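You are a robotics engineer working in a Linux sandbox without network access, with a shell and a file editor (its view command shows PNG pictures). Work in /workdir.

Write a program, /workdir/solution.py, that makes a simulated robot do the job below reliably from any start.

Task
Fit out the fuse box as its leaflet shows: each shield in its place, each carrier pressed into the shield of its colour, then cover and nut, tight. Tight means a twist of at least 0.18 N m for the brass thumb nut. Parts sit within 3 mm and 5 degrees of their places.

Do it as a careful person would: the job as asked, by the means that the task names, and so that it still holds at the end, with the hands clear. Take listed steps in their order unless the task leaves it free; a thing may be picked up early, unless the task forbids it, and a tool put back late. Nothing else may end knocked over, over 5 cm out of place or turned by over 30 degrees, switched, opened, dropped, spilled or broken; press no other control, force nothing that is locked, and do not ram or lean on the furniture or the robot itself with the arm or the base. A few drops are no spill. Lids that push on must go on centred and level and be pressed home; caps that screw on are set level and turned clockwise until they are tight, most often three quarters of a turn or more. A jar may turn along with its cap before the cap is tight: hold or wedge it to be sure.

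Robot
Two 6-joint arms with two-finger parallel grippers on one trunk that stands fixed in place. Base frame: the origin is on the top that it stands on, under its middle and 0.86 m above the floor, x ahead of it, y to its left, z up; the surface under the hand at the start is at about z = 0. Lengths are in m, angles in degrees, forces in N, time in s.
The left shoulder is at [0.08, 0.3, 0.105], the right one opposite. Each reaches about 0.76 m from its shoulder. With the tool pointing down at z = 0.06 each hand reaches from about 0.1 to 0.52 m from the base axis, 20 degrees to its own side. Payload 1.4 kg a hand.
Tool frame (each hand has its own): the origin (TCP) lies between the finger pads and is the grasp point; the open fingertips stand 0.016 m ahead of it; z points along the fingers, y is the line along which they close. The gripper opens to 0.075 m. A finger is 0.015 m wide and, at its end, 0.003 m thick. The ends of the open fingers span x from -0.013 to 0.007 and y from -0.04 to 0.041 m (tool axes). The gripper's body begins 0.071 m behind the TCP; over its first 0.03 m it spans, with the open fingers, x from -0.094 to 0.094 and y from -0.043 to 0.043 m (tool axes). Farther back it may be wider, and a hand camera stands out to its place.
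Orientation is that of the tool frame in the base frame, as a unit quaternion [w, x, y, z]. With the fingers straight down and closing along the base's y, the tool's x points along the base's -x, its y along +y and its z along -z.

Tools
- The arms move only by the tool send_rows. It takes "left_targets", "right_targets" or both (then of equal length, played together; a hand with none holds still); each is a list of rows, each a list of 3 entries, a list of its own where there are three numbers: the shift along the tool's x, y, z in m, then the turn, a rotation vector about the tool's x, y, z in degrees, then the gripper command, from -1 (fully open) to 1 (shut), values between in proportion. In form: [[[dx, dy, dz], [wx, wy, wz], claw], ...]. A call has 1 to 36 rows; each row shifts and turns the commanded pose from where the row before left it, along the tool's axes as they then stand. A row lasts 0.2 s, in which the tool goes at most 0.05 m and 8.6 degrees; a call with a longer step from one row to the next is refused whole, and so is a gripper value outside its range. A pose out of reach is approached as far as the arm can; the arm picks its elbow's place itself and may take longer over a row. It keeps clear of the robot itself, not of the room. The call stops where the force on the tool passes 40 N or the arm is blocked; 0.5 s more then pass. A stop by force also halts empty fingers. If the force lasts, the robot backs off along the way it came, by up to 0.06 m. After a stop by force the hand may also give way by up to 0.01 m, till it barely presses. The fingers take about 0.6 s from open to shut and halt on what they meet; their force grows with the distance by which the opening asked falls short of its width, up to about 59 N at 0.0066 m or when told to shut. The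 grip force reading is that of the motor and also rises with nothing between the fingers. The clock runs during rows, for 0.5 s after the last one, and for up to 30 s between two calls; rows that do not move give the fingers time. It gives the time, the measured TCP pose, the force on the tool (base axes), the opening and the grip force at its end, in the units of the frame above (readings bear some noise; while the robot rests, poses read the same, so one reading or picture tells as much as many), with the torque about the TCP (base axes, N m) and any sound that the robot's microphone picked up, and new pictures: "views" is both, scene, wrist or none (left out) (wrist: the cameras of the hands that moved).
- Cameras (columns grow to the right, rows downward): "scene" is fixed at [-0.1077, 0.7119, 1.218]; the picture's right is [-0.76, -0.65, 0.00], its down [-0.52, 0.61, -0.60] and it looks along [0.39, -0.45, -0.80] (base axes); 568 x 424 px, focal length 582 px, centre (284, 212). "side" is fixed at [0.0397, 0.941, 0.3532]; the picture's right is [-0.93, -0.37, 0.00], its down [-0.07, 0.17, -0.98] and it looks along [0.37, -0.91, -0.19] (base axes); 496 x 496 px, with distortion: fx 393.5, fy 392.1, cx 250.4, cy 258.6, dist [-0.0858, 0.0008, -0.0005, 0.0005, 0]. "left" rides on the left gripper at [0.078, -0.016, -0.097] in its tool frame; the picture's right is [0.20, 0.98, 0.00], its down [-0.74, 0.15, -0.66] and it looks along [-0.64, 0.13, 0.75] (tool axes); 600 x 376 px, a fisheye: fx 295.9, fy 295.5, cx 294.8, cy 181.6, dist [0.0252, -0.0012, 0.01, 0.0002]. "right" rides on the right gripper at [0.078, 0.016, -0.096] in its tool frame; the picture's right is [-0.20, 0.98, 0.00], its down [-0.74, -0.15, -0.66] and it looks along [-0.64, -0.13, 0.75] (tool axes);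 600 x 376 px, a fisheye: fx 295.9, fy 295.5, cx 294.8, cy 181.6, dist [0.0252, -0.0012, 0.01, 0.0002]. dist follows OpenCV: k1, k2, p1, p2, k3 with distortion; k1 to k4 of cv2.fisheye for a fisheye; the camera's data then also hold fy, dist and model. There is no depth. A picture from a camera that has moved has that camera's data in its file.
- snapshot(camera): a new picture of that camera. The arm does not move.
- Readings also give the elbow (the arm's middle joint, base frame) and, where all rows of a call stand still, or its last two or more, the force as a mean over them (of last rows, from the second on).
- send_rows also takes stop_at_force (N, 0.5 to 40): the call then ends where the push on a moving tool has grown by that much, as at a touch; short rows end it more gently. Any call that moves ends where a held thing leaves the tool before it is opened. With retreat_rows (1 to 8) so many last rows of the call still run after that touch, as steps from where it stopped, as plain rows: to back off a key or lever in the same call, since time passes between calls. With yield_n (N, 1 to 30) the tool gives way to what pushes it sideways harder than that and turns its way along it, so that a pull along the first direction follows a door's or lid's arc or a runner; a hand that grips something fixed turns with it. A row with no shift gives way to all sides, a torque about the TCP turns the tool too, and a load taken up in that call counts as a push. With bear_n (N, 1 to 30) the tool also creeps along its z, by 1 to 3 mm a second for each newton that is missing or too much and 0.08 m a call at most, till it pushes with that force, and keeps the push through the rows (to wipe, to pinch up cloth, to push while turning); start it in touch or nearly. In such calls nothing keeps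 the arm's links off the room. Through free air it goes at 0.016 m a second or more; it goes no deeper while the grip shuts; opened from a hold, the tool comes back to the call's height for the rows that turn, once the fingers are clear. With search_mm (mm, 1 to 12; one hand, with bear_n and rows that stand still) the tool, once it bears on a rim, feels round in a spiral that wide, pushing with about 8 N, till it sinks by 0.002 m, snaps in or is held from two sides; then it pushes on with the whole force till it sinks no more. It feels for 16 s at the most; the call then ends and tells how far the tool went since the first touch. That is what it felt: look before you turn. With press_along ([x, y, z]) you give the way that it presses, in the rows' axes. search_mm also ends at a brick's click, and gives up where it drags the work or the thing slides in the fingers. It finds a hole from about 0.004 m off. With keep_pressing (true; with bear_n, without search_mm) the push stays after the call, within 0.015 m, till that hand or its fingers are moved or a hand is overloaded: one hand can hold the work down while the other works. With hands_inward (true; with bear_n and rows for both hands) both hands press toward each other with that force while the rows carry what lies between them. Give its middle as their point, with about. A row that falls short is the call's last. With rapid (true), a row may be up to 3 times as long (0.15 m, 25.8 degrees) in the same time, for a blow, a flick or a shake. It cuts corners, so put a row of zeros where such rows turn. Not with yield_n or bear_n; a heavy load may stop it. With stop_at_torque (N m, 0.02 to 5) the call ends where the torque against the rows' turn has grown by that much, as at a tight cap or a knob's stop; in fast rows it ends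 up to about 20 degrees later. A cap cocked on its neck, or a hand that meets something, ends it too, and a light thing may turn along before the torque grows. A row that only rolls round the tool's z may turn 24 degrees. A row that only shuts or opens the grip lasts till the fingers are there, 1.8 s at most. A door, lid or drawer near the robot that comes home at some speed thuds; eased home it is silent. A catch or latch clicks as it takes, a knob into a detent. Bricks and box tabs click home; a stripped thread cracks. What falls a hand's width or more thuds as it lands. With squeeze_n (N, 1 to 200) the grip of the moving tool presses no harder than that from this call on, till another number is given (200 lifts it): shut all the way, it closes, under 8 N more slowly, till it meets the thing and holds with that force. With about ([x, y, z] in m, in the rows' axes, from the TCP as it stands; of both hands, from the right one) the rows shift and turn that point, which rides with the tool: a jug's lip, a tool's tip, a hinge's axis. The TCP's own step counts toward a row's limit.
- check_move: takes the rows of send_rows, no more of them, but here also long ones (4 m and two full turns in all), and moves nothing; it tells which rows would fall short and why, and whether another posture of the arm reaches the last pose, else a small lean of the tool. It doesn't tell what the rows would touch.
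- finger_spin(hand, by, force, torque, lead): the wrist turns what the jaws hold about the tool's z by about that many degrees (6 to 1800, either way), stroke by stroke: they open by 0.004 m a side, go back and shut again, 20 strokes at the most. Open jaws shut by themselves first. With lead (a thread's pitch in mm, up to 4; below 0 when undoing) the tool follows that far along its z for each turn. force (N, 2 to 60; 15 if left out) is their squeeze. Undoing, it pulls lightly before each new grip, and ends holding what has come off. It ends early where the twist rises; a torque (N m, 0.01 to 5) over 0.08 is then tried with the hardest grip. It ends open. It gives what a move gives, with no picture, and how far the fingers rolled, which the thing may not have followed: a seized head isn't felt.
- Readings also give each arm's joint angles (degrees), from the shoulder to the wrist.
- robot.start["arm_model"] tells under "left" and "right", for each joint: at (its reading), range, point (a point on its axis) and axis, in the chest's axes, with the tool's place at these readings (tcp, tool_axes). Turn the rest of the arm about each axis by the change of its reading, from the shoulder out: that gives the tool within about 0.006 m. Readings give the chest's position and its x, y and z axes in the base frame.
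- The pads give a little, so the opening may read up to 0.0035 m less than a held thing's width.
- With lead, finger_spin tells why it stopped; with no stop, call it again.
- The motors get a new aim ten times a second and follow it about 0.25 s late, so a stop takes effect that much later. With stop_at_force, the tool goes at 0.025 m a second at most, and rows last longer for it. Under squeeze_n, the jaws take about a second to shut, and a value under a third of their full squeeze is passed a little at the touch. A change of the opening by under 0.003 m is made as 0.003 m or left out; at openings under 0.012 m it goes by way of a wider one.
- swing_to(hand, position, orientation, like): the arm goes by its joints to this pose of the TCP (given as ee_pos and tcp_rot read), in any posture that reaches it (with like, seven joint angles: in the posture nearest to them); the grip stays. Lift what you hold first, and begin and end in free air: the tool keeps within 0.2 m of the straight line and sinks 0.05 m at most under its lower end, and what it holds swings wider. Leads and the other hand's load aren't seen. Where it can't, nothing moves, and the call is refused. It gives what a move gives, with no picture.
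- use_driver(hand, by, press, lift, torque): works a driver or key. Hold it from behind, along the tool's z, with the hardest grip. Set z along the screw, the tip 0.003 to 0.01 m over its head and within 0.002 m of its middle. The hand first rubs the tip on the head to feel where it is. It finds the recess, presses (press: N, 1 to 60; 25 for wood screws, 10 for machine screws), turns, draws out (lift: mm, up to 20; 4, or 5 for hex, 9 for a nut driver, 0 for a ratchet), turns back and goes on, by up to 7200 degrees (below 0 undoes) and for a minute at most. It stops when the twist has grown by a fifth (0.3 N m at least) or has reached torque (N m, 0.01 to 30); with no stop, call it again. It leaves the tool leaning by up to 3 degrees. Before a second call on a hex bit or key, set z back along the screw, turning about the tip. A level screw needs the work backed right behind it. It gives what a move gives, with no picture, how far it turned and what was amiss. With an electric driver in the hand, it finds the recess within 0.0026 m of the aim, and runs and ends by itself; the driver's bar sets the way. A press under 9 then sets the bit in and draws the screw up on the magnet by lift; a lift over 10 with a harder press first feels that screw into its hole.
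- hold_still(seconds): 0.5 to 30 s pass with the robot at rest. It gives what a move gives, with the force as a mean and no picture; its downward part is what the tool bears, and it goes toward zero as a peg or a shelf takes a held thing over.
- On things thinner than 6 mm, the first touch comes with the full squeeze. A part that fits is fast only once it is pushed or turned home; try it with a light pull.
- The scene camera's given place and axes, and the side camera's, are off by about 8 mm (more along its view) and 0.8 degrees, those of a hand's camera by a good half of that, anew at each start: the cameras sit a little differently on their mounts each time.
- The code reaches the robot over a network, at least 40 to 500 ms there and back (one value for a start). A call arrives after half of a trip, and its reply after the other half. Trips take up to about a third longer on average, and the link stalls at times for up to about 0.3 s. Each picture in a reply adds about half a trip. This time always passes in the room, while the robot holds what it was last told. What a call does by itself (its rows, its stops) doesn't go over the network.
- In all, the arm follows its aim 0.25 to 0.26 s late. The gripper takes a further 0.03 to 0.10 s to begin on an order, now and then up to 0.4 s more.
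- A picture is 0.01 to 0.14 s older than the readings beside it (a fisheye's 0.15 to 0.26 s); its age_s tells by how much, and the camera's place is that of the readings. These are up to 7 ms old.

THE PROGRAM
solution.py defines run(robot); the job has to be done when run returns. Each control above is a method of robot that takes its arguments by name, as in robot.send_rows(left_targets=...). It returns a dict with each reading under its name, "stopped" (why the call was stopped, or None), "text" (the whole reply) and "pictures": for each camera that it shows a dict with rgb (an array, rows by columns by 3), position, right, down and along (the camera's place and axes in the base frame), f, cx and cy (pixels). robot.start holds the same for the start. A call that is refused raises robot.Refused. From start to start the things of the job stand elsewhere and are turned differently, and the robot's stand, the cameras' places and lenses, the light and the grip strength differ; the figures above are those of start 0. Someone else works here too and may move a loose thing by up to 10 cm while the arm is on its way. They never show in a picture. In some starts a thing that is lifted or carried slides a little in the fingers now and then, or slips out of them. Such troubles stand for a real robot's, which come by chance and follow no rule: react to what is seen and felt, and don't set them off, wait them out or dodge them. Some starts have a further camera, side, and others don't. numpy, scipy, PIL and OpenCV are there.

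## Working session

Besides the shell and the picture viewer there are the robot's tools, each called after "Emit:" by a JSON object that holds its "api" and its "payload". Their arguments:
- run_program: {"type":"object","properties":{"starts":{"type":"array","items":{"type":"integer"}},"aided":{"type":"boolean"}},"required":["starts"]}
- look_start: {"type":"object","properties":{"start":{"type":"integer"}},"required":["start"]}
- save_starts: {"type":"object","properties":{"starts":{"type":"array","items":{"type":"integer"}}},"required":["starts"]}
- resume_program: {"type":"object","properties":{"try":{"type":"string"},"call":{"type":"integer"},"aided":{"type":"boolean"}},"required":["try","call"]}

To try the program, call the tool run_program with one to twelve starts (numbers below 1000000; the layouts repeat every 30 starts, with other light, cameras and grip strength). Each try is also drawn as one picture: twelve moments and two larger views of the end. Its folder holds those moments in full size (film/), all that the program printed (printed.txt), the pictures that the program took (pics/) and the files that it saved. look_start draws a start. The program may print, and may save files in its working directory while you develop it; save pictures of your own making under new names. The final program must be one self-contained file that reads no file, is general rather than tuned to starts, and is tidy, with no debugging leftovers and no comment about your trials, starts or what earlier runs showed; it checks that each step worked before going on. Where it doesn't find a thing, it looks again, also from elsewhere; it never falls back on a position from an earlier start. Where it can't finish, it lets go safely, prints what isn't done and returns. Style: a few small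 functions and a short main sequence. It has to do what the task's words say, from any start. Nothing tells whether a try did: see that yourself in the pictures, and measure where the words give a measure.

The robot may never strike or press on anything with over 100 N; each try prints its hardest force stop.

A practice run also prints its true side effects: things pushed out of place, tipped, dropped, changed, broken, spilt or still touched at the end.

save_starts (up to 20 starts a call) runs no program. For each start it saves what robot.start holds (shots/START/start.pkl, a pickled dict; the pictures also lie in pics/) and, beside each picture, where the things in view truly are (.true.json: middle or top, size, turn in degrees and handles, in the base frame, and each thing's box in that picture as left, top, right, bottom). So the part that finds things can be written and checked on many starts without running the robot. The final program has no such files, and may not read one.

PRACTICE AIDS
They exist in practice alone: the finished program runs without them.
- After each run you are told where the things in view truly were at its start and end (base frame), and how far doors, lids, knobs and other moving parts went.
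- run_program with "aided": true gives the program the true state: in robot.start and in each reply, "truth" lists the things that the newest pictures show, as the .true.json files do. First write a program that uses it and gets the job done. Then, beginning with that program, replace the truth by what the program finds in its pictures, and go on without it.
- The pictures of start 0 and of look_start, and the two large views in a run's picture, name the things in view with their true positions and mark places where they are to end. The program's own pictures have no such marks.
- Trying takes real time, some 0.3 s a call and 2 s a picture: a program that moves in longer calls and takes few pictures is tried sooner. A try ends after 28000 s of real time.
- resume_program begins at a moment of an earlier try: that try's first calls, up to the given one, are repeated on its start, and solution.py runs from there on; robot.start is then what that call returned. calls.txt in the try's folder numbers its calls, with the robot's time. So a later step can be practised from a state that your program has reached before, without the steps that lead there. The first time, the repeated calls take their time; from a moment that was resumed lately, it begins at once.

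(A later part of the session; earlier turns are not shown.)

```bash
cd /workdir/dev && cat src/f_steps.py
```

```text
# ---------------------------------------------------------------- taking and setting down

Grip = namedtuple("Grip", "depth width margin squeeze")
GRIPS = {SHIELD: Grip(6.5, 46, 7, 25), CARRIER: Grip(15, 44, 7, 50), COVER: Grip(22, 59, 16, 20),
         NUT: Grip(9, 25, 11, 35)}
SLIDES = [twist((x, 0, z, 0, pitch, 0)) for x, z, pitch in product((-4, 0, 4), (0, 4, 8), (-12, -6, 0, 6, 12))]
HELD = (2, 0.3, 2, 0.2, 1.5, 0.2)   # how far a held thing may lie from its guess
LOOSE = (5, 5, 3, 1.2, 1.2, 5)      # and one that stands loosely on its blades
NEAR = (3, 3, 1.5, 0.7, 0.7, 2)     # and one that was measured before
KNOWN = (0.5, 1, 0.5, 0.3, 0.3, 0.5)    # and one that was measured from nearly the same posture


def facing(arm, shape, pose):
    """The round nut's pose turned as suits the arm; any other thing's as it is."""
    return flat(*pose[:3, 3], {"left": -90, "right": 165}[arm.side]) if shape is NUT else pose


def holding(arm, shape, *places):
    """The tool's pose on such a thing, with the least tilt that reaches all the places; else None."""
    tilts = range(0, 26 if shape is CARRIER and arm.side == "right" else 16, 2)
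    if shape is NUT and arm.side == "right":        # it lies near the shoulder, so the hand leans away from that
        tilts = range(-15, 16, 5)
    for tilt in tilts:
        grip = (shift(z=shape.size[2] - GRIPS[shape].depth) @ pointing_down(180 * (arm.side == "right"), tilt)
                @ shift(z=-TIP))
        if all(arm.reaches(shift(z=up) @ level(facing(arm, shape, place)) @ grip) for place in places for up in (0, 34)):
            return grip
    return None


def squared(grasp):
    """A thing's pose in the tool's frame once the fingers have centred and squared it."""
    pitch = np.degrees(np.arctan2(grasp[0, 2], grasp[2, 2]))
    return shift(grasp[0, 3], 0, grasp[2, 3]) @ turn(y=pitch) @ turn(z=180 * (grasp[1, 1] < 0))


class Bench:
    """The two arms, what is known of the things, and the handling that all steps share."""

    def __init__(self, robot):
        self.arms = self.left, self.right = Arm(robot, "left"), Arm(robot, "right")
        self.things, self.spots, self.claimed = [], [], []
        self.base = None

    def look_round(self):
        self.things = survey(self.arms)
        self.spots = [thing.pose for thing in self.things if thing.shape is SHIELD]
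        self.right.wait_at(np.clip(min((spot[1, 3] for spot in self.spots), default=0) - 200, -320, -250))
        self.base = self.claim(BASE)

    def claim(self, shape, colour=""):
        """Such a thing that no step has had yet, the one nearest to the left shoulder."""
        free = [thing for thing in self.things
                if (thing.shape, thing.colour) == (shape, colour) and thing not in self.claimed]
        if not free:
            free = [Thing(shape, colour, shift(280, 200 if shape in (BASE, COVER) else -150))]
            self.find(free[0])
            self.things += free
        self.claimed.append(min(free, key=lambda thing: apart(thing.pose, shift(*self.left.points[0]))))
        return self.claimed[-1]

    def find(self, thing):
        """Looks for a thing from over its last place, then from all the lookouts, then from beside them."""
        if self.base and thing in self.base.parts:
            thing = self.base
        outlooks = [(arm, shift(x + 30 * k, y, z + 15 * k) @ pointing_down(yaw - 20 * k, tilt)) for k in (0, 1)
                    for arm, (x, y, z, yaw, tilt) in sorted(
                        ((arm, lookout) for arm in self.arms for lookout in LOOKOUTS[arm.side]),
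                        key=lambda pair: apart(shift(*pair[1][:2]), thing.pose))]
        arm = self.left if thing.pose[1, 3] > -50 else self.right
        above = flat(*thing.pose[:2, 3], 135, -50 if arm is self.left else 10) @ pointing_down()
        shapes = (SHIELD, CARRIER) if thing.shape in (SHIELD, CARRIER) else [thing.whole()]
        kinds = [(shape, floor) for shape in shapes for floor in shape.floors]
        for arm, pose in [(arm, above)] + outlooks:
            try:
                self.go(arm, pose, exact=False)
            except Stuck:
                continue
            found = [seen.fit.pose for seen in sightings(self.look(arm), kinds, FINE) if self.could_be(thing, seen)]
            note('find', thing, arm.side, [p[:3, 3] for p in found])  # DEV
            if found:
                thing.pose = level(min(found, key=lambda pose: apart(pose, thing.pose)))
                for part, seat in thing.parts.items():
                    part.pose = thing.pose @ seat
                return
        raise Stuck(f"the {thing} is nowhere to be seen")

    def could_be(self, thing, seen):
        """Whether a sighting is like the thing, stands on something, and is not that of its twin."""
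        pose = seen.fit.pose
        if (seen.shape.name, seen.colour) != (thing.shape.name, thing.colour) or seen.fit.score < 0.5:
            return False
        if thing.shape is not BASE and (pose[2, 3] > 20) != within(*between(self.base.pose, pose)[:2], 122, 66):
            return False
        return not any(other is not thing and other.shape is thing.shape and apart(other.pose, pose) < 15
                       for other in self.things)

    def go(self, arm, pose, exact=True):
        """Parks the other arm, and takes this one to the pose."""
        for other in self.arms:
            if other is not arm:
                other.park()
        arm.travel(pose, exact=exact)

    def around(self, thing):
        return [(other.shape, other.pose) for other in self.things
                if other is not thing and other not in thing.parts and apart(other.pose, thing.pose) < 170]

    def refit(self, view, thing, doubt, span=0, least=0.4):
        """Measures a thing anew where it is expected to stand."""
        view.blockers = self.around(thing)
        guess = level(thing.pose) if slant(thing.pose) < 4 else thing.pose
        fit = view.fit(thing.whole(), guess, doubt, span, (-2, 0, 2))
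        note('   ', thing, '%.2f' % fit.score, fit.count, between(thing.pose, fit.pose))  # DEV
        show(view, thing.whole(), fit.pose)  # DEV
        if fit.score < least:
            raise Amiss(f"the {thing} is not where it should be", thing)
        thing.pose = fit.pose

    def look(self, arm):
        """A view through the hand's camera; it also tells how a held thing lies in the fingers now."""
        view, thing = arm.look(), arm.load
        if thing:
            thing.pose = arm.pose() @ squared(arm.grasp)
            view.blockers = self.around(thing)
            fits = [view.fit(thing.shape, thing.pose, HELD, 8)]
            fits += [view.fit(thing.shape, arm.pose() @ slide @ squared(arm.grasp), HELD) for slide in SLIDES]
            fit = max(fits, key=lambda fit: fit.score + 0.15 * (fit is fits[0]))
            note('    held', thing, '%.2f' % fit.score, 'SLID' * (fit is not fits[0]), between(thing.pose, fit.pose))  # DEV
            show(view, thing.shape, fit.pose)  # DEV
            thing.pose, arm.grasp = fit.pose, inv(arm.pose()) @ fit.pose
            view.blockers = [(thing.shape, thing.pose)]
            view.mask_fingers()
        return view

    def take(self, arm, thing, place):
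        """Grips the thing in a way that also reaches the place."""
        grip, (depth, width, margin, squeeze) = holding(arm, thing.shape, thing.pose, place), GRIPS[thing.shape]
        if grip is None:
            raise Stuck(f"the {thing} is out of reach")
        note('take', thing, arm.side, 'tilt %.0f' % np.degrees(np.arcsin(abs(grip[0, 2]))), thing.pose[:3, 3])  # DEV
        thing.pose, arm.opening = facing(arm, thing.shape, thing.pose), width + margin
        self.go(arm, shift(z=depth + 18) @ level(thing.pose) @ grip)
        for span, least, heights in (12, 0.4, (depth + 12, depth + 7)), (5, 0.33, (depth + 3, depth / 2, 0)):
            self.refit(self.look(arm), thing, LOOSE if thing.shape is CARRIER else FINE, span, least)
            for height in heights:
                arm.steer(shift(z=height) @ level(thing.pose) @ grip)
        arm.grip(0, squeeze_n=squeeze)
        note('   width %.1f' % arm.width)  # DEV
        if abs(arm.width - width) > 3.5:
            arm.grip(width + margin)
            raise Amiss(f"the fingers did not close well on the {thing}", thing)
        arm.load, arm.grasp, arm.source = thing, inv(arm.pose()) @ thing.pose, level(thing.pose)

    def line_up(self, arm, anchor, seat, rim, doubt=NEAR):
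        """Brings the held thing straight over its seat on the anchor, to just above the rim that it has to pass."""
        arm.rise(30)
        self.go(arm, level(anchor.pose) @ seat @ shift(z=rim + 18) @ inv(arm.grasp))
        for span, least, heights in (12, 0.42, (13, 8)), (5, 0.3, (4.5, 2)):
            self.refit(self.look(arm), anchor, doubt, span, least)
            note('   rel', between(anchor.pose @ seat, arm.load.pose), true_rel(arm.load, anchor, seat))  # DEV
            for height in heights:
                self.lower(arm, anchor.pose @ seat, rim + height)

    def lower(self, arm, place, height):
        arm.steer(place @ shift(z=height) @ inv(arm.grasp))

    def height(self, arm, place):
        note('   down', between(place, arm.pose() @ arm.grasp), arm.force, sounds())  # DEV
        return between(place, arm.pose() @ arm.grasp)[2]

    def check_sunk(self, arm, place, height):
        """Raises Amiss unless the held thing has come down to that height over its place."""
        if self.height(arm, place) > height or arm.force[2] > 18:
            raise Amiss(f"the {arm.load} is caught on an edge")

    def let_go(self, arm):
        thing, arm.load = arm.load, None
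        thing.pose = arm.pose() @ arm.grasp
        arm.grip(GRIPS[thing.shape].width + GRIPS[thing.shape].margin)
        arm.rise(25)

    def set_down(self, arm, place):
        """Sets the held thing on a bare place."""
        arm.rise(30)
        self.go(arm, shift(z=18) @ place @ inv(arm.grasp))
        self.look(arm)
        for height in (10, 4):
            self.lower(arm, place, height)
        arm.press(2)
        self.let_go(arm)

    def plug(self, arm, shield):
        """Puts the held carrier's blades into the shield."""
        self.line_up(arm, shield, np.eye(4), 12)
        self.lower(arm, shield.pose, 3)
        self.check_sunk(arm, shield.pose, 7)

    def pass_on(self, thing):
        """The right hand leaves the thing within the left one's reach: a carrier in the last way, else in the tray."""
        arm = self.right
        if thing.shape is CARRIER:
            shield, seat = max(self.base.parts.items(), key=lambda pair: pair[1][0, 3])
            if not arm.load:
                self.take(arm, thing, shield.pose)
            self.plug(arm, shield)
            release, rest = (0, CLIPPED) if thing.colour == shield.colour else (SEATED + 2, SEATED)
            self.lower(arm, shield.pose, release)
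            self.let_go(arm)
            shield.pose = self.base.pose @ seat     # back to the left hand's measure of it
            thing.pose = shield.pose @ shift(z=rest)
            return
        spots = [facing(arm, thing.shape, spot) for spot in self.spots
                 if all(apart(spot, other.pose) > 45 for other in self.things)
                 and all(holding(hand, thing.shape, spot) is not None for hand in self.arms)]
        if not spots:
            raise Stuck(f"there is no free spot to hand the {thing} over")
        spot = min(spots, key=lambda spot: spot[0, 3])
        if not arm.load:
            self.take(arm, thing, spot)
        self.set_down(arm, spot)

    def fetch(self, thing, place):
        """Gets the thing into the left hand."""
        if not self.left.load:
            crowded = thing.pose[1, 3] < self.right.parking[1, 3] + 175
            if self.right.load or crowded or holding(self.left, thing.shape, thing.pose, place) is None:
                self.pass_on(thing)
            self.take(self.left, thing, place)

    def persist(self, step, *things):
        """Runs a step till it works, and looks again for whatever goes missing in it."""
        lost, troubles = None, []
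        while len(troubles) < 8 and max(map(troubles.count, troubles), default=0) < 4:
            try:
                if lost:
                    self.find(lost)
                    lost = None
                return step(self, *things)
            except Amiss as trouble:
                print(f"Trying again: {trouble}.")
                note('AMISS', trouble)  # DEV
                lost = trouble.lost or lost
                troubles.append(str(trouble))
        raise Stuck(f"the {things[0]} would not go into its place")

    def withdraw(self):
        for arm in self.arms:
            try:
                if arm.load:
                    self.set_down(arm, arm.source)
                arm.park()
            except (Amiss, Stuck, arm.robot.Refused) as trouble:
                print(f"While withdrawing: {trouble}.")
```

```bash
cd /workdir/dev && cat src/g_job.py harness.py build.sh x_nut.py common.py crop.py t42.py
```

```text
# ---------------------------------------------------------------- the steps of the leaflet

NUT_SEAT = shift(z=COVER.size[2])


def is_at(thing, place, height):
    return apart(thing.pose, place) < 4.5 and between(place, thing.pose)[2] < height


def check_seated(bench, thing, seat, most):
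    """Looks whether a thing that was just let go sits level in its seat on the base."""
    view = bench.look(bench.left)
    bench.refit(view, thing, (3, 3, 3, 3, 3, 3), 8, 0.3)
    bench.refit(view, bench.base, KNOWN, 0, 0.25)
    offset = inv(bench.base.pose @ seat) @ thing.pose
    note('PLACED', thing, between(np.eye(4), offset), true_rel(thing, bench.base, seat))  # DEV
    if slant(offset) > 3.5 or not is_at(thing, bench.base.pose @ seat, most):
        raise Amiss(f"the {thing} does not sit in its place")
    bench.base.parts[thing] = seat


def fit_shield(bench, shield, x):
    arm, base = bench.left, bench.base
    bench.fetch(shield, base.pose @ shift(x=x))
    bench.line_up(arm, base, shift(x=x + 0.8), 4)
    for attempt, aside in enumerate((0.8, 2.8, -1.2, 0.8)):         # if it rests on a rib, it is tried to either side
        place = base.pose @ shift(x=x + aside)
        if attempt:
            arm.rise(9)
            bench.lower(arm, place, 6)
        bench.lower(arm, place, 0)
        arm.press(3)
        if bench.height(arm, place) < 0.7:
            break
    bench.check_sunk(arm, place, 2.8)
    bench.let_go(arm)
    check_seated(bench, shield, shift(x=x), 3)


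def fit_carrier(bench, carrier, shield):
    arm = bench.left
    bench.fetch(carrier, shield.pose)
    if not is_at(carrier, shield.pose, 7):          # one that is in its clip would lift the base if pulled
        bench.plug(arm, shield)
    push = [(0, 0, -down) for down in np.arange(2, 36, 1.5)]
    snapped = any("snap" in str(arm.slide(*push, stop_at_force=force).get("heard")) for force in (27, 32))
    note('   pushed', between(shield.pose, arm.pose() @ arm.grasp), arm.force, snapped)  # DEV
    bench.let_go(arm)
    carrier.pose = shield.pose @ shift(z=SEATED)
    if not snapped:
        bench.refit(bench.look(arm), carrier, (1, 1, 4, 1, 1, 1), 10, 0.3)
        if not is_at(carrier, shield.pose, SEATED + 3):
            raise Amiss(f"the {carrier} is not home")
    note('PLACED', carrier, between(shield.pose, carrier.pose))  # DEV
    bench.base.parts[carrier] = bench.base.parts[shield] @ shift(z=SEATED)


def fit_cover(bench, cover):
    arm, base, seat = bench.left, bench.base, np.eye(4)
    if arm.load:                                    # the cover hides most of the base, so that is measured without it
        bench.set_down(arm, arm.source)
    arm.opening = OPEN
    bench.go(arm, level(base.pose) @ shift(z=82) @ pointing_down())
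    bench.refit(bench.look(arm), base, NEAR, 12)
    bench.fetch(cover, base.pose)
    bench.line_up(arm, base, seat, 38, KNOWN)
    for height in (34, 28, 23, 19, 15, 12, 3):
        bench.lower(arm, base.pose, height)
        bench.check_sunk(arm, base.pose, height + 4)
    arm.press(4)
    bench.check_sunk(arm, base.pose, 2.5)
    bench.let_go(arm)
    check_seated(bench, cover, seat, 2.5)


def start_nut(bench, nut):
    """Sets the nut on the stud and turns it till a light pull shows that the thread has taken it."""
    arm, base = bench.left, bench.base
    bench.fetch(nut, base.pose @ NUT_SEAT)
    bench.line_up(arm, base, NUT_SEAT, 7.5)
    seat = level(base.pose) @ NUT_SEAT
    bench.lower(arm, seat, 6)
    arm.press(3)
    arm.renew_command()
    note('   set', between(seat, arm.pose() @ arm.grasp), arm.force)  # DEV
    arm.follow([seat @ flat(0, 0, 5.5, -yaw) @ inv(arm.grasp) for yaw in range(5, 41, 5)])
    before = arm.pose()[2, 3]  # DEV
    arm.slide((0, 0, 4), (0, 0, 8))
    note('   pull', arm.pose()[2, 3] - before, arm.force)  # DEV
    if arm.force[2] > -4.5:
        raise Amiss("the thread has not taken the nut")
    arm.slide((0, 0, -4), (0, 0, -7))
    arm.load, base.parts[nut] = None, NUT_SEAT @ shift(z=6.4)


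class Wrench:
    """Turns the nut with the left wrist. The readings err differently at each yaw, so the nut's place is kept for each."""

    def __init__(self, bench, nut):
        self.bench, self.nut, self.arm = bench, nut, bench.left
        self.seat = level(bench.base.pose) @ NUT_SEAT
        self.height = between(NUT_SEAT, bench.base.parts[nut])[2]
        self.places = {0: (0, 0)}
        self.arm.grip(GRIPS[NUT].width + GRIPS[NUT].margin)
        if apart(self.arm.pose(), self.seat) > 8:
            bench.go(self.arm, self.tool(0))
        self.last = next((yaw for yaw in (-45, -30, -15) if self.arm.clears(self.arc(yaw - 8, 20))), 0)
        self.first = next((yaw for yaw in (135, 105, 75) if self.arm.clears(self.arc(yaw + 8, 20))), 45)
        places = {}
        for yaw in np.linspace(self.last, self.first, 4):
            places[yaw] = self.measure(yaw, (3, 3, 0.1), 8)[:2]
            self.places = places
        note('   strokes', places)  # DEV

    def tool(self, yaw):
        x, y = (np.interp(yaw, list(self.places), values) for values in zip(*self.places.values()))
        return self.seat @ flat(x, y, max(0, self.height) / 2 + 5, yaw) @ pointing_down() @ shift(z=-TIP)

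    def arc(self, last, step):
        first = heading(inv(self.seat) @ self.arm.pose() @ pointing_down())
        return [self.tool(yaw) for yaw in np.linspace(first, last, int(np.clip(abs(first - last) / step, 0, 35)) + 2)[1:]]

    def measure(self, yaw, doubt, span):
        """Turns the open hand to that yaw, and tells where the nut shows from there."""
        self.arm.follow(self.arc(yaw, 20), rapid=True)
        self.arm.steer(self.arm.goal)
        self.nut.pose = flat(*apply(self.tool(yaw), np.array([0, 0, TIP]))[:2], self.seat[2, 3] + self.height, 0)
        self.bench.refit(self.bench.look(self.arm), self.nut, (*doubt, 0.3, 0.3, 1), span, 0.3)
        return between(self.seat, self.nut.pose)[:3]

    def stroke(self, torque):
        """Gives the nut one turn of the wrist, and tells whether it resisted with that torque."""
        arm, (_, width, margin, _) = self.arm, GRIPS[NUT]
        self.height = self.measure(self.first, (0.3, 0.3, 2), 0)[2]
        self.bench.base.parts[self.nut] = NUT_SEAT @ shift(z=self.height)
        arm.grip(0, squeeze_n=200)
        if abs(arm.width - width) > 3.5:
            arm.grip(width + margin)
            raise Amiss("the fingers did not close well on the nut", self.nut)
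        reply = arm.follow(self.arc(self.last, 5), stop_at_torque=torque)
        note('   stroke %.1f %.2f' % (self.height, torque), bool(reply["stopped"]), reply["left_moment"], arm.force, '%.0f' % heading(inv(self.seat) @ arm.pose() @ pointing_down()), reply.get("heard"), true_rel(self.nut, self.bench.base, NUT_SEAT))  # DEV
        arm.grip(width + margin)
        if reply["stopped"]:
            arm.renew_command()
        return "torque" in (reply["stopped"] or "")


def fit_nut(bench, nut):
    """The nut is tight once it is down on the cover and has stopped two strokes running."""
    if nut not in bench.base.parts:
        start_nut(bench, nut)
    wrench, stops, torque = Wrench(bench, nut), 0, 0.32
    for _ in range(3400 // (wrench.first - wrench.last)):
        stops = stops + 1 if wrench.stroke(torque) else 0
        if stops >= 2 and wrench.height < 2:
            bench.left.rise(30)
            return
        if wrench.height < 0.5:                     # N m; a weak grip may slip before the higher torques
            torque = max(0.22, torque - 0.025)
    raise Amiss("the nut is not tight")


def run(robot):
    bench = Bench(robot)
    to_do = [f"{part} {way}" for part in ("shield", "carrier") for way in range(1, 7)] + ["cover", "nut"]
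    try:
        bench.look_round()
        save_state('survey', bench)  # DEV
        shields = []
        for way, (colour, x) in enumerate(WAYS, 1):
            shields.append(bench.claim(SHIELD, colour))
            bench.persist(fit_shield, shields[-1], x)
            to_do.remove(f"shield {way}")
        save_state('shields', bench)  # DEV
        for way in (3, 2, 1, 5, 4, 6):      # no carrier on the camera's side of the next one, where that can be helped
            bench.persist(fit_carrier, bench.claim(CARRIER, WAYS[way - 1][0]), shields[way - 1])
            to_do.remove(f"carrier {way}")
        save_state('carriers', bench)  # DEV
        for name, shape, step in ("cover", COVER, fit_cover), ("nut", NUT, fit_nut):
            bench.persist(step, bench.claim(shape))
            to_do.remove(name)
            save_state(name, bench)  # DEV
    except (Amiss, Stuck, robot.Refused) as trouble:
        print(f"Stopped: {trouble}.")
    bench.withdraw()
    print("Not done: " + ", ".join(to_do) + "." if to_do else "The fuse box is fitted out.")

# practice only: records every call of the robot
import pickle as _pickle, time as _time, traceback as _tb, io as _io, os as _os
np.set_printoptions(precision=1,suppress=True,linewidth=200)
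class Recorder:
    def __init__(s,robot):
        s._r=robot;s.start=robot.start;s.Refused=robot.Refused;s.log=[('start',{},robot.start)];s.truth={}
    def __getattr__(s,name):
        f=getattr(s._r,name)
        def call(**k):
            r=f(**k);s.log.append((name,k,r));return r
        return call
    def save(s):
        out=[]
        for name,k,r in s.log:
            r=dict(r)
            if name!='start': r['pictures']={c:{a:b for a,b in p.items() if a!='rgb'} for c,p in r.get('pictures',{}).items()}
            out.append((name,k,r))
        _pickle.dump(out,open('log.pkl','wb'))
def save_state(name,obj):
    class P(_pickle.Pickler):
        def persistent_id(s,o):
            if isinstance(o,Shape): return NAMES.get(o)
            if isinstance(o,Recorder): return 'robot'
            if isinstance(o,type) and o.__name__ in globals() and globals()[o.__name__] is o and o.__module__==Shape.__module__: return 'class '+o.__name__
    P(open(name+'.state','wb')).dump(obj);note('state',name,'after call',len(REC.log)-1)
def load_state(path,robot):
    class U(_pickle.Unpickler):
        def persistent_load(s,k):
            return robot if k=='robot' else globals()[k[6:]] if k.startswith('class ') else {n:S for S,n in NAMES.items()}[k]
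    return U(open('/workdir/runs/'+path+'.state','rb')).load()
def note(*a):
    with open('notes.txt','a') as f: print('[%d]'%(len(REC.log)-1),*a,file=f)
_main=run
def run(robot):
    global REC
    REC=rec=Recorder(robot);t=_time.time()
    try: _main(rec)
    except Exception: _tb.print_exc()
    finally: rec.save();print('calls',len(rec.log),'cpu',round(_time.process_time()),'real',round(_time.time()-t))
def show(view,S,T):
    if not hasattr(view,'dev'):
        view.dev=cv2.resize((255*(view.rgb.clip(0,255)/255.)**0.7).astype(np.uint8),None,fx=2,fy=2,interpolation=cv2.INTER_CUBIC)[...,::-1].copy();view.n=len(REC.log)-1
    for u in (view.outline(S,T)[1]+0.5)*2-0.5: cv2.circle(view.dev,tuple(np.rint(u*16).astype(int)),13,(0,255,0),-1,cv2.LINE_AA,4)
    cv2.imwrite('v%03d.jpg'%view.n,view.dev)
def true_rel(thing,anchor,seat):
    for n,k,r in REC.log[::-1]:
        t=[t for t in r.get('truth',[]) if t['name'].endswith('base')]
        if t: base=flat(t[0]['centre'][0]*1000,t[0]['centre'][1]*1000,36,t[0]['yaw'])@shift(y=13.4);break
    else: return ''
    if anchor.shape is SHIELD: seat=shift(x=min((x for _,x in WAYS),key=lambda x:apart(base@shift(x=x),anchor.pose)))
    r=[r for n,k,r in REC.log if r.get('truth')][-1]
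    c=[np.r_[between(base@seat,flat(t['centre'][0]*1000,t['centre'][1]*1000,t['foot_top_z'][0]*1000,t.get('yaw',0)))[[0,1,2,5]],t['tilt']] for t in r['truth'] if t['name'].endswith(NAMES[thing.shape]) and t['name'].startswith(thing.colour)]
    return 'TRUE %s'%min(c,key=lambda v:norm(v[:2])) if c else 'TRUE unseen'
SKIP={'stopped','text','time','pictures','truth','arm_model','chest position','chest axes'}
def sounds():
    r=REC.log[-1][2]
    return [k+': '+str(v) for k,v in r.items() if k not in SKIP and not k.startswith(('left_','right_')) and 'joints allow' not in k]
#!/bin/sh
# build.sh [experiment.py] : library -> dev/sol.py ; practice program -> solution.py
cd /workdir/dev
cat src/*.py | grep -v '# DEV$' > sol.py
cat src/*.py $1 harness.py > ../solution.py

def run(robot):
    bench = load_state('025_start163/cover', robot)
    try:
        bench.persist(fit_nut, bench.claim(NUT))
        print('done')
    except (Amiss, Stuck, robot.Refused) as trouble:
        print(f"Stopped: {trouble}.")
    bench.withdraw()
import sys,time,sol
from sol import *
from replay import *
NAMES={S:S.name for S in SHAPES}
np.set_printoptions(precision=1,suppress=True,linewidth=200)
def true_things(L,upto=None):
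    d={}
    for _,_,r in L[:upto]:
        for x in r.get('truth',[]):
            for S,n in NAMES.items():
                if x['name'].split()[-1]==n:
                    T=flat(x['centre'][0]*1000,x['centre'][1]*1000,S.floors[0],x['yaw'])@shift(y=13.5*(S is BASE))
                    d.setdefault((x['name'],round(x['centre'][0],2),round(x['centre'][1],2)),Thing(S,x['name'].split()[0] if S in(SHIELD,CARRIER) else '',T))
    return list(d.values())
def survey_shots(run):
    R=Replay(run);arms=[Arm(R,'left'),Arm(R,'right')];out=[]
    for arm in arms:
        shots=[]
        for n,k,r in R.L[1:]:
            if arm.side in r['pictures'] and n=='send_rows' and len(shots)<7:
                r=arm.note(with_rgb(r));shots.append((r['pictures'][arm.side],arm.angles))
        arm.m0=arm.mount;arm.find_fingers(shots);out+=[(arm,s) for s in shots]
    return R,arms,out
def load_state(path,robot=None):
    class U(pickle.Unpickler):
        def persistent_load(s,k):
            return robot if k=='robot' else getattr(sol,k[6:]) if k.startswith('class ') else {n:S for S,n in NAMES.items()}[k]
    return U(open('/workdir/runs/'+path+'.state','rb')).load()
def shots_of(run,b,first=29):
    """(call, arm, picture, reply) for each picture; the arm is updated to that call"""
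    for i,(n,k,r) in enumerate(load_log(run)):
        for a in b.arms:
            if i>=first and a.side+'_ee_pos' in r:
                if a.side in r['pictures']:
                    a.angles=a.zero;a.note(r);yield i,a,with_rgb(r)['pictures'][a.side],r
# crop.py cols x0 y0 w h scale run:call ...
import cv2,numpy as np,sys,glob
c,x,y,w,h=map(int,sys.argv[1:6]);s=float(sys.argv[6]);ims=[]
for a in sys.argv[7:]:
    r,ks=a.split(':');r=glob.glob('/workdir/runs/'+r.replace('_','_start'))[0]
    for k in ks.split(','):
        g=sorted(glob.glob(f'{r}/v*.jpg'),key=lambda f:abs(int(f.split('/v')[-1][:-4])-int(k)))[0]
        im=cv2.resize(cv2.imread(g)[y:y+h,x:x+w],None,fx=s,fy=s,interpolation=cv2.INTER_AREA);cv2.putText(im,g.split('start')[-1][:-4],(3,15),0,.5,(0,0,255),1);ims.append(im)
while len(ims)%c: ims.append(0*ims[0])
cv2.imwrite('/workdir/dev/t.png',np.vstack([np.hstack(ims[i:i+c]) for i in range(0,len(ims),c)]))
import pickle,sys,numpy as np
run=sys.argv[1];L=pickle.load(open(f'/workdir/runs/{run}/log.pkl','rb'))
for i in map(int,sys.argv[2:]):
    n,k,r=L[i]
    print(i,n,{a:(b if 'targets' not in a else (len(b),b[0])) for a,b in k.items()})
    print('   ',r['text'][:900].replace('\n',' | '))
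```

```bash
cd /workdir/runs && grep -n "" 027_start180/notes.txt | sed -n '/state carriers/,$p' | cut -c1-200 | head -120
```

```text
447:[465] state carriers after call 465
448:[467]     base 0.49 526 [-0.5 -0.7  0.2  0.   0.3  0.1]
449:[467] take cover left tilt 0 [414.3 219.3   0. ]
450:[469]     cover 0.83 94 [-0.1 -0.2  0.2 -0.   0.2 -0.3]
451:[470]       gap [-0.4  0.5 -1.3]
452:[471]       gap [-0.1  0.4 -0.8]
453:[472]     cover 0.82 94 [-1.1  0.1 -0.1 -0.1  0.1  0.3]
454:[473]       gap [-0.9 -0.1  1.3]
455:[474]       gap [-0.1 -2.4 -0. ]
456:[475]       gap [-0.9 -1.6  0.8]
457:[476]    width 58.9
458:[480]     held cover 0.69  [ 0.1 -0.1  0.5 -0.  -0.2 -0. ]
459:[480]     base 0.87 49 [-0.   0.3 -0.   0.3  0.1  0.2]
460:[480]    rel [ 0.5 -0.  55.5 -0.5 -0.1 -0.4] TRUE [ 0.8 -0.4 55.  -1.   1. ]
461:[481]       gap [0.2 1.  0.2]
462:[482]       gap [0.6 0.  0.1]
463:[483]     held cover 0.66  [-0.1 -0.1  0.1 -0.  -0.   0. ]
464:[483]     base 0.92 48 [ 0.   0.1 -0.  -0.  -0.  -0.1]
465:[483]    rel [ 0.1 -0.9 46.1 -0.1 -0.2  0.1] TRUE [ 0.8 -0.4 45.   0.   0. ]
466:[484]       gap [ 0.3 -0.1  0.6]
467:[485]       gap [ 0.6 -0.3 -0.6]
468:[486]       gap [-0.2 -0.2 -0.7]
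469:[486]    down [-0.1  0.1 34.7 -0.  -0.1  0.1] [ 1.1  0.2 -0.1] []
470:[487]       gap [ 0.  -0.5  0.3]
471:[487]    down [-0.4 -0.1 27.7 -0.  -0.1  0.2] [ 0.3 -1.   0. ] []
472:[488]       gap [-1.   0.2  0. ]
473:[488]    down [ 0.3  1.  23.   0.1 -0.1 -0.1] [ 0.1  0.1 -0.3] []
474:[489]       gap [ 0.3 -0.5  0.7]
475:[489]    down [-0.5 -0.3 18.3 -0.   0.  -0.2] [-0.3 -1.2 -0.5] []
476:[490]       gap [ 0.1 -1.3 -0.7]
477:[490]    down [-1.3 -0.  15.7  0.1  0.  -0.1] [-0.6 -0.5 -1.7] []
478:[491]       gap [-0.1 -0.6 -0.9]
479:[491]    down [-0.6  0.2 12.9  0.1 -0.  -0.1] [-0.4  0.5 -0.2] []
480:[492]       gap [-0.3  0.5 -1.2]
481:[492]    down [ 0.4  0.4  4.2  0.1  0.1 -0.2] [ 1.8 -0.5  6.2] []
482:[493]    down [ 0.4  0.4  4.3  0.1  0.1 -0.2] [ 1.2 -0.5  2.3] []
483:[493] AMISS the cover is caught on an edge
484:[497]     held cover 0.76  [-0.  -0.1 -0.1 -0.   0.2  0. ]
485:[498]       gap [ 0.4  0.5 -0.1]
486:[499]       gap [ 0.7 -0.8  1.2]
487:[505]     base 0.51 537 [ 0.  -0.1  0.1 -0.4 -0.1 -0.1]
488:[505] take cover left tilt 0 [413.6 220.9   1.3]
489:[507]     cover 0.82 94 [-0.6  0.1 -1.  -0.2  0.4 -0.2]
490:[508]       gap [-0.2  0.5 -0.9]
491:[509]       gap [-0.3  0.3 -0.6]
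492:[510]     cover 0.80 96 [ 1.  -0.2 -0.2 -0.  -0.1 -0.1]
493:[511]       gap [-0.5 -0.3  0.7]
494:[512]       gap [-0.  -0.4  0.1]
495:[513]       gap [-1.1 -0.3  0.8]
496:[514]    width 58.9
497:[518]     held cover 0.61  [-0.1 -0.1  0.5 -0.  -0.1 -0.1]
498:[518]     base 0.86 50 [-0.   0.1 -0.   0.4  0.1  0. ]
499:[518]    rel [ 1.4 -0.5 55.6 -0.3 -0.   0. ] TRUE [ 1.8 -0.4 55.   0.   1. ]
500:[519]       gap [ 0.9 -0.1  0.1]
501:[520]       gap [-0.4 -0.6  0.5]
502:[521]     held cover 0.69  [ 0.  -0.  -0.  -0.  -0.  -0.1]
503:[521]     base 0.93 49 [ 0.   0.3 -0.   0.  -0.  -0.1]
504:[521]    rel [-0.5  0.  45.6 -0.  -0.1 -0.1] TRUE [ 0.8 -0.4 45.  -1.   0. ]
505:[522]       gap [-0.8 -0.2 -0.9]
506:[523]       gap [-0.5 -0.1 -0.5]
507:[524]       gap [0.2 0.1 0.7]
508:[524]    down [ 0.  -0.3 33.3 -0.1  0.1 -0.2] [ 0.   1.3 -0.7] []
509:[525]       gap [0.4 0.1 0.5]
510:[525]    down [ 0.1 -0.3 27.5  0.2 -0.   0.1] [ 1.4 -0.7 -0.5] []
511:[526]       gap [-0.2 -0.6 -0.2]
512:[526]    down [-0.5  0.3 23.2  0.2 -0.2  0.2] [ 0.   0.4 -0.4] []
513:[527]       gap [-0.5 -0.5 -0.6]
514:[527]    down [-0.6  0.2 19.6 -0.3  0.1  0.4] [-1.   1.2 -1.2] []
515:[528]       gap [ 0.5 -0.   0.2]
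516:[528]    down [-0.  -0.4 14.8  0.1  0.  -0.1] [ 0.7 -0.7  0.3] []
517:[529]       gap [-0.4 -0.1 -0.6]
518:[529]    down [-0.1  0.5 12.6  0.2 -0.   0.1] [ 0.1 -0.4 -0.8] []
519:[530]       gap [-0.8  0.1 -0.6]
520:[530]    down [ 0.1  1.   3.6  0.2 -0.1 -0.1] [ 0.7 -0.2  5.7] []
521:[531]    down [-0.1  1.1  3.7  0.2 -0.1  0.1] [-1.  -0.6  3.9] []
522:[531] AMISS the cover is caught on an edge
523:[535]     held cover 0.74  [-0.  -0.1  0.1 -0.   0.3 -0.1]
524:[536]       gap [ 1.3 -0.8  1.5]
525:[537]       gap [ 1.2 -0.4  0.2]
526:[543]     base 0.49 525 [-0.  -0.9 -0.  -0.3  0.  -0.1]
527:[543] take cover left tilt 0 [411.9 221.4   1.3]
528:[545]     cover 0.83 95 [-0.6  0.1 -1.   0.1  0.5 -0.1]
529:[546]       gap [-0.7 -0.1 -1.8]
530:[547]       gap [ 0.6 -0.1  0.1]
531:[548]     cover 0.79 96 [ 1.7  0.3  0.5  0.1 -0.1 -0.1]
532:[549]       gap [0.8 0.3 0.6]
533:[550]       gap [-0.  -0.4 -0.1]
534:[551]       gap [-1.2  0.   0.3]
535:[552]    width 58.9
536:[556]     held cover 0.66  [-0.1 -0.  -0.4 -0.  -0.2  0.2]
537:[556]     base 0.93 49 [-0.   0.9 -0.   0.3 -0.   0.3]
538:[556]    rel [ 1.3 -1.2 57.1 -0.2 -0.4 -0.4] TRUE [ 1.8 -1.4 56.  -1.   1. ]
539:[557]       gap [ 1.   0.6 -0.5]
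540:[558]       gap [ 0.3 -0.1 -0.6]
541:[559]     held cover 0.65  [-0.1 -0.   0.1 -0.  -0.   0.2]
542:[559]     base 0.88 49 [ 0.  -0.1  0.  -0.  -0.   0.1]
543:[559]    rel [ 0.2 -0.1 46.3 -0.  -0.2 -0.1] TRUE [ 0.8 -0.4 46.   0.   0. ]
544:[560]       gap [0.4 0.4 0.2]
545:[561]       gap [-0.3 -0.4  0.7]
546:[562]       gap [-1.1 -0.2 -0.8]
547:[562]    down [-0.2  1.2 34.8  0.2 -0.1  0.3] [-0.3 -0.5 -1.4] []
548:[563]       gap [-1.3 -0.9  0.8]
549:[563]    down [-1.1  1.  27.2 -0.4  0.1  0.1] [-0.6 -0.9  0.4] []
550:[564]       gap [ 0.  -0.5  0.8]
551:[564]    down [-0.5  0.1 22.1  0.1 -0.  -0.2] [ 0.6 -0.8 -1.3] []
552:[565]       gap [-0.1 -0.6  0.5]
553:[565]    down [-0.6  0.2 18.5  0.1 -0.  -0.2] [ 0.5  0.6 -1.1] []
554:[566]       gap [ 0.5 -0.8 -0.6]
555:[566]    down [-0.7 -0.5 15.6  0.1 -0.  -0.3] [ 1.1  0.5 -1.4] []
556:[567]       gap [ 0.1 -0.9 -0.4]
557:[567]    down [-0.9 -0.1 12.4  0.  -0.1  0.1] [-0.2  0.1 -0.5] []
558:[568]       gap [-0.5 -0.3 -0.6]
559:[568]    down [-0.2  0.5  3.6  0.  -0.1  0.1] [ 0.7 -0.8  3.3] []
560:[569]    down [-0.1  0.4  3.8  0.  -0.1  0. ] [0.2 0.4 1.1] []
561:[569] AMISS the cover is caught on an edge
562:[573]     held cover 0.73  [ 0.  -0.1 -5.2 -0.  -0.4 -0.2]
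563:[574]       gap [0.7 1.3 0.2]
564:[575]       gap [-0.3 -0.5 -0.5]
565:[581]     base 0.49 527 [ 0.1 -0.6 -0.1 -0.4 -0.  -0.3]
566:[581] take cover left tilt 0 [412.3 221.    2.2]
```

```bash
cd /workdir/runs && grep -n "" 027_start182/notes.txt | tail -90 | cut -c1-200
```

```text
416:[431]     white shield 0.87 59 [ 1.5 -2.8  0.6  0.3  0.5  0.3]
417:[431]    rel [-1.4  2.9 30.6 -0.   0.  -0. ] TRUE [-1.2  2.8 30.   0.   0. ]
418:[432]       gap [0.  0.3 2.5]
419:[433]       gap [ 0.2 -0.   0.1]
420:[434]     held white carrier 0.59  [-0.   0.1 -0.1 -0.1 -0.1 -0. ]
421:[434]     white shield 0.81 52 [-0.6 -0.7  0.9 -0.1  0.1  0.3]
422:[434]    rel [ 0.5  0.2 18.8 -0.2 -0.4 -0.2] TRUE [ 1.5 -0.5 19.   0.   1. ]
423:[435]       gap [ 0.1 -0.4  0.6]
424:[436]       gap [-0.4  0.3 -0.3]
425:[437]       gap [-1.   0.1 -2.4]
426:[437]    down [-0.   1.2  5.4  0.2  0.3 -0.3] [2.3 2.2 3.2] []
427:[438]       gap [ 0.2 -0.1 -2.6]
428:[441] take white carrier left tilt 0 [298.7  96.7  39.3]
429:[444]     white carrier 0.54 72 [ 0.6 -0.8  0.5  0.2  1.1  0.4]
430:[445]       gap [-0.5 -1.4 -0.9]
431:[446]       gap [ 0.1  0.1 -0.5]
432:[447]     white carrier 0.52 72 [ 0.4 -0.   0.4  0.1 -0.1 -0.1]
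433:[448]       gap [ 0.2 -0.6 -0.6]
434:[449]       gap [ 0.5 -0.3 -0.1]
435:[450]       gap [ 1.4 -0.4  0.2]
436:[451]    width 43.4
437:[452] STOPPED left stopped in row 19 (left hand): the force on the tool changed by as much as was asked; the commanded  43.4 [ 1.5 -2.9  7.8]
438:[453] STOPPED left stopped in row 14 (left hand): the force on the tool passed its limit at 44 N (the readings are from 43.0 [-1.1 -1.6 12.6]
439:[453]    pushed [ -0.4   1.  -10.    2.4   0.2   0.4] [-1.1 -1.6 12.6] False
440:[457]     white carrier 0.59 55 [ 0.7 -1.1  0.6  1.5  0.9 -0.8]
441:[457] PLACED white carrier [ 0.7 -1.1 -8.4  1.5  0.9 -0.8]
442:[457] state carriers after call 457
443:[459]     base 0.50 449 [-0.3 -0.2  0.3  0.3  0.2 -0.1]
444:[459] take cover left tilt 0 [401.1 185.1   0. ]
445:[461]     cover 0.76 92 [-0.9  0.4 -1.  -0.2  0.1 -0. ]
446:[462]       gap [-0.1 -0.  -0.9]
447:[463]       gap [0.8 0.2 0.3]
448:[464]     cover 0.78 93 [ 0.4 -0.2  0.2  0.   0.  -0. ]
449:[465]       gap [0.2 0.1 0.8]
450:[466]       gap [ 0.7 -0.3 -0.4]
451:[467]       gap [ 1.  -0.1 -1. ]
452:[468]    width 58.8
453:[472]     held cover 0.69  [ 0.9 -0.1  0.2  0.  -0.   0.1]
454:[472]     base 0.00 0 [ 0.   0.   0.  -0.   0.3 -0. ]
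455:[472] AMISS the base is not where it should be
456:[474]     held cover 0.54  [-0.1 -0.1 -0.1  0.  -0.1  0.1]
457:[474] find base left []
458:[476]     held cover 0.58  [ 0.4 -0.1  0.   0.1  0.1  0.1]
459:[476] find base left []
460:[478]     held cover 0.62  [-0.3 -0.1  0.   0.  -0.1  0.1]
461:[478] find base left []
462:[480]     held cover 0.51  [ 0.2 -0.2 -0.   0.   0.1  0.1]
463:[480] find base left []
464:[482]     held cover 0.67  [-0.3 -0.1 -0.   0.   0.   0. ]
465:[482] find base left []
466:[484]     held cover 0.72  [ 0.2 -0.2  0.   0.   0.   0.1]
467:[484] find base left []
468:[487] find base right []
469:[490]     held cover 0.59  [-0.2 -0.1 -0.  -0.  -0.   0.1]
470:[490] find base left []
471:[492]     held cover 0.58  [-0.2 -0.1  0.   0.  -0.   0.1]
472:[492] find base left []
473:[495] find base right []
474:[497] find base right []
475:[499] find base right []
476:[501] find base right []
477:[503] find base right []
478:[505] find base right []
479:[507] find base right []
480:[509] find base right []
481:[512]     held cover 0.61  [ 0.1 -0.1  0.   0.   0.1  0.1]
482:[512] find base left []
483:[514]     held cover 0.59  [ 0.1 -0.1 -0.   0.  -0.   0.1]
484:[514] find base left []
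485:[516]     held cover 0.51  [-0.2 -0.1  0.   0.  -0.   0.1]
486:[516] find base left []
487:[518]     held cover 0.71  [ 0.2 -0.1  0.  -0.   0.   0.1]
488:[518] find base left []
489:[520]     held cover 0.73  [-0.  -0.1 -0.1  0.  -0.1  0.1]
490:[520] find base left []
491:[523] find base right []
492:[526]     held cover 0.61  [-0.2 -0.1 -0.   0.   0.   0.1]
493:[526] find base left []
494:[528]     held cover 0.51  [-0.2 -0.1  0.1  0.  -0.1  0.1]
495:[528] find base left []
496:[531] find base right []
497:[533] find base right []
498:[535] find base right []
499:[537] find base right []
500:[539] find base right []
501:[541] find base right []
502:[543] find base right []
503:[548]     held cover 0.69  [ 0.4 -0.1 -0.  -0.   0.1  0.1]
504:[549]       gap [-0.2  0.   0.6]
505:[550]       gap [ 0.1 -0.1 -0.3]
```

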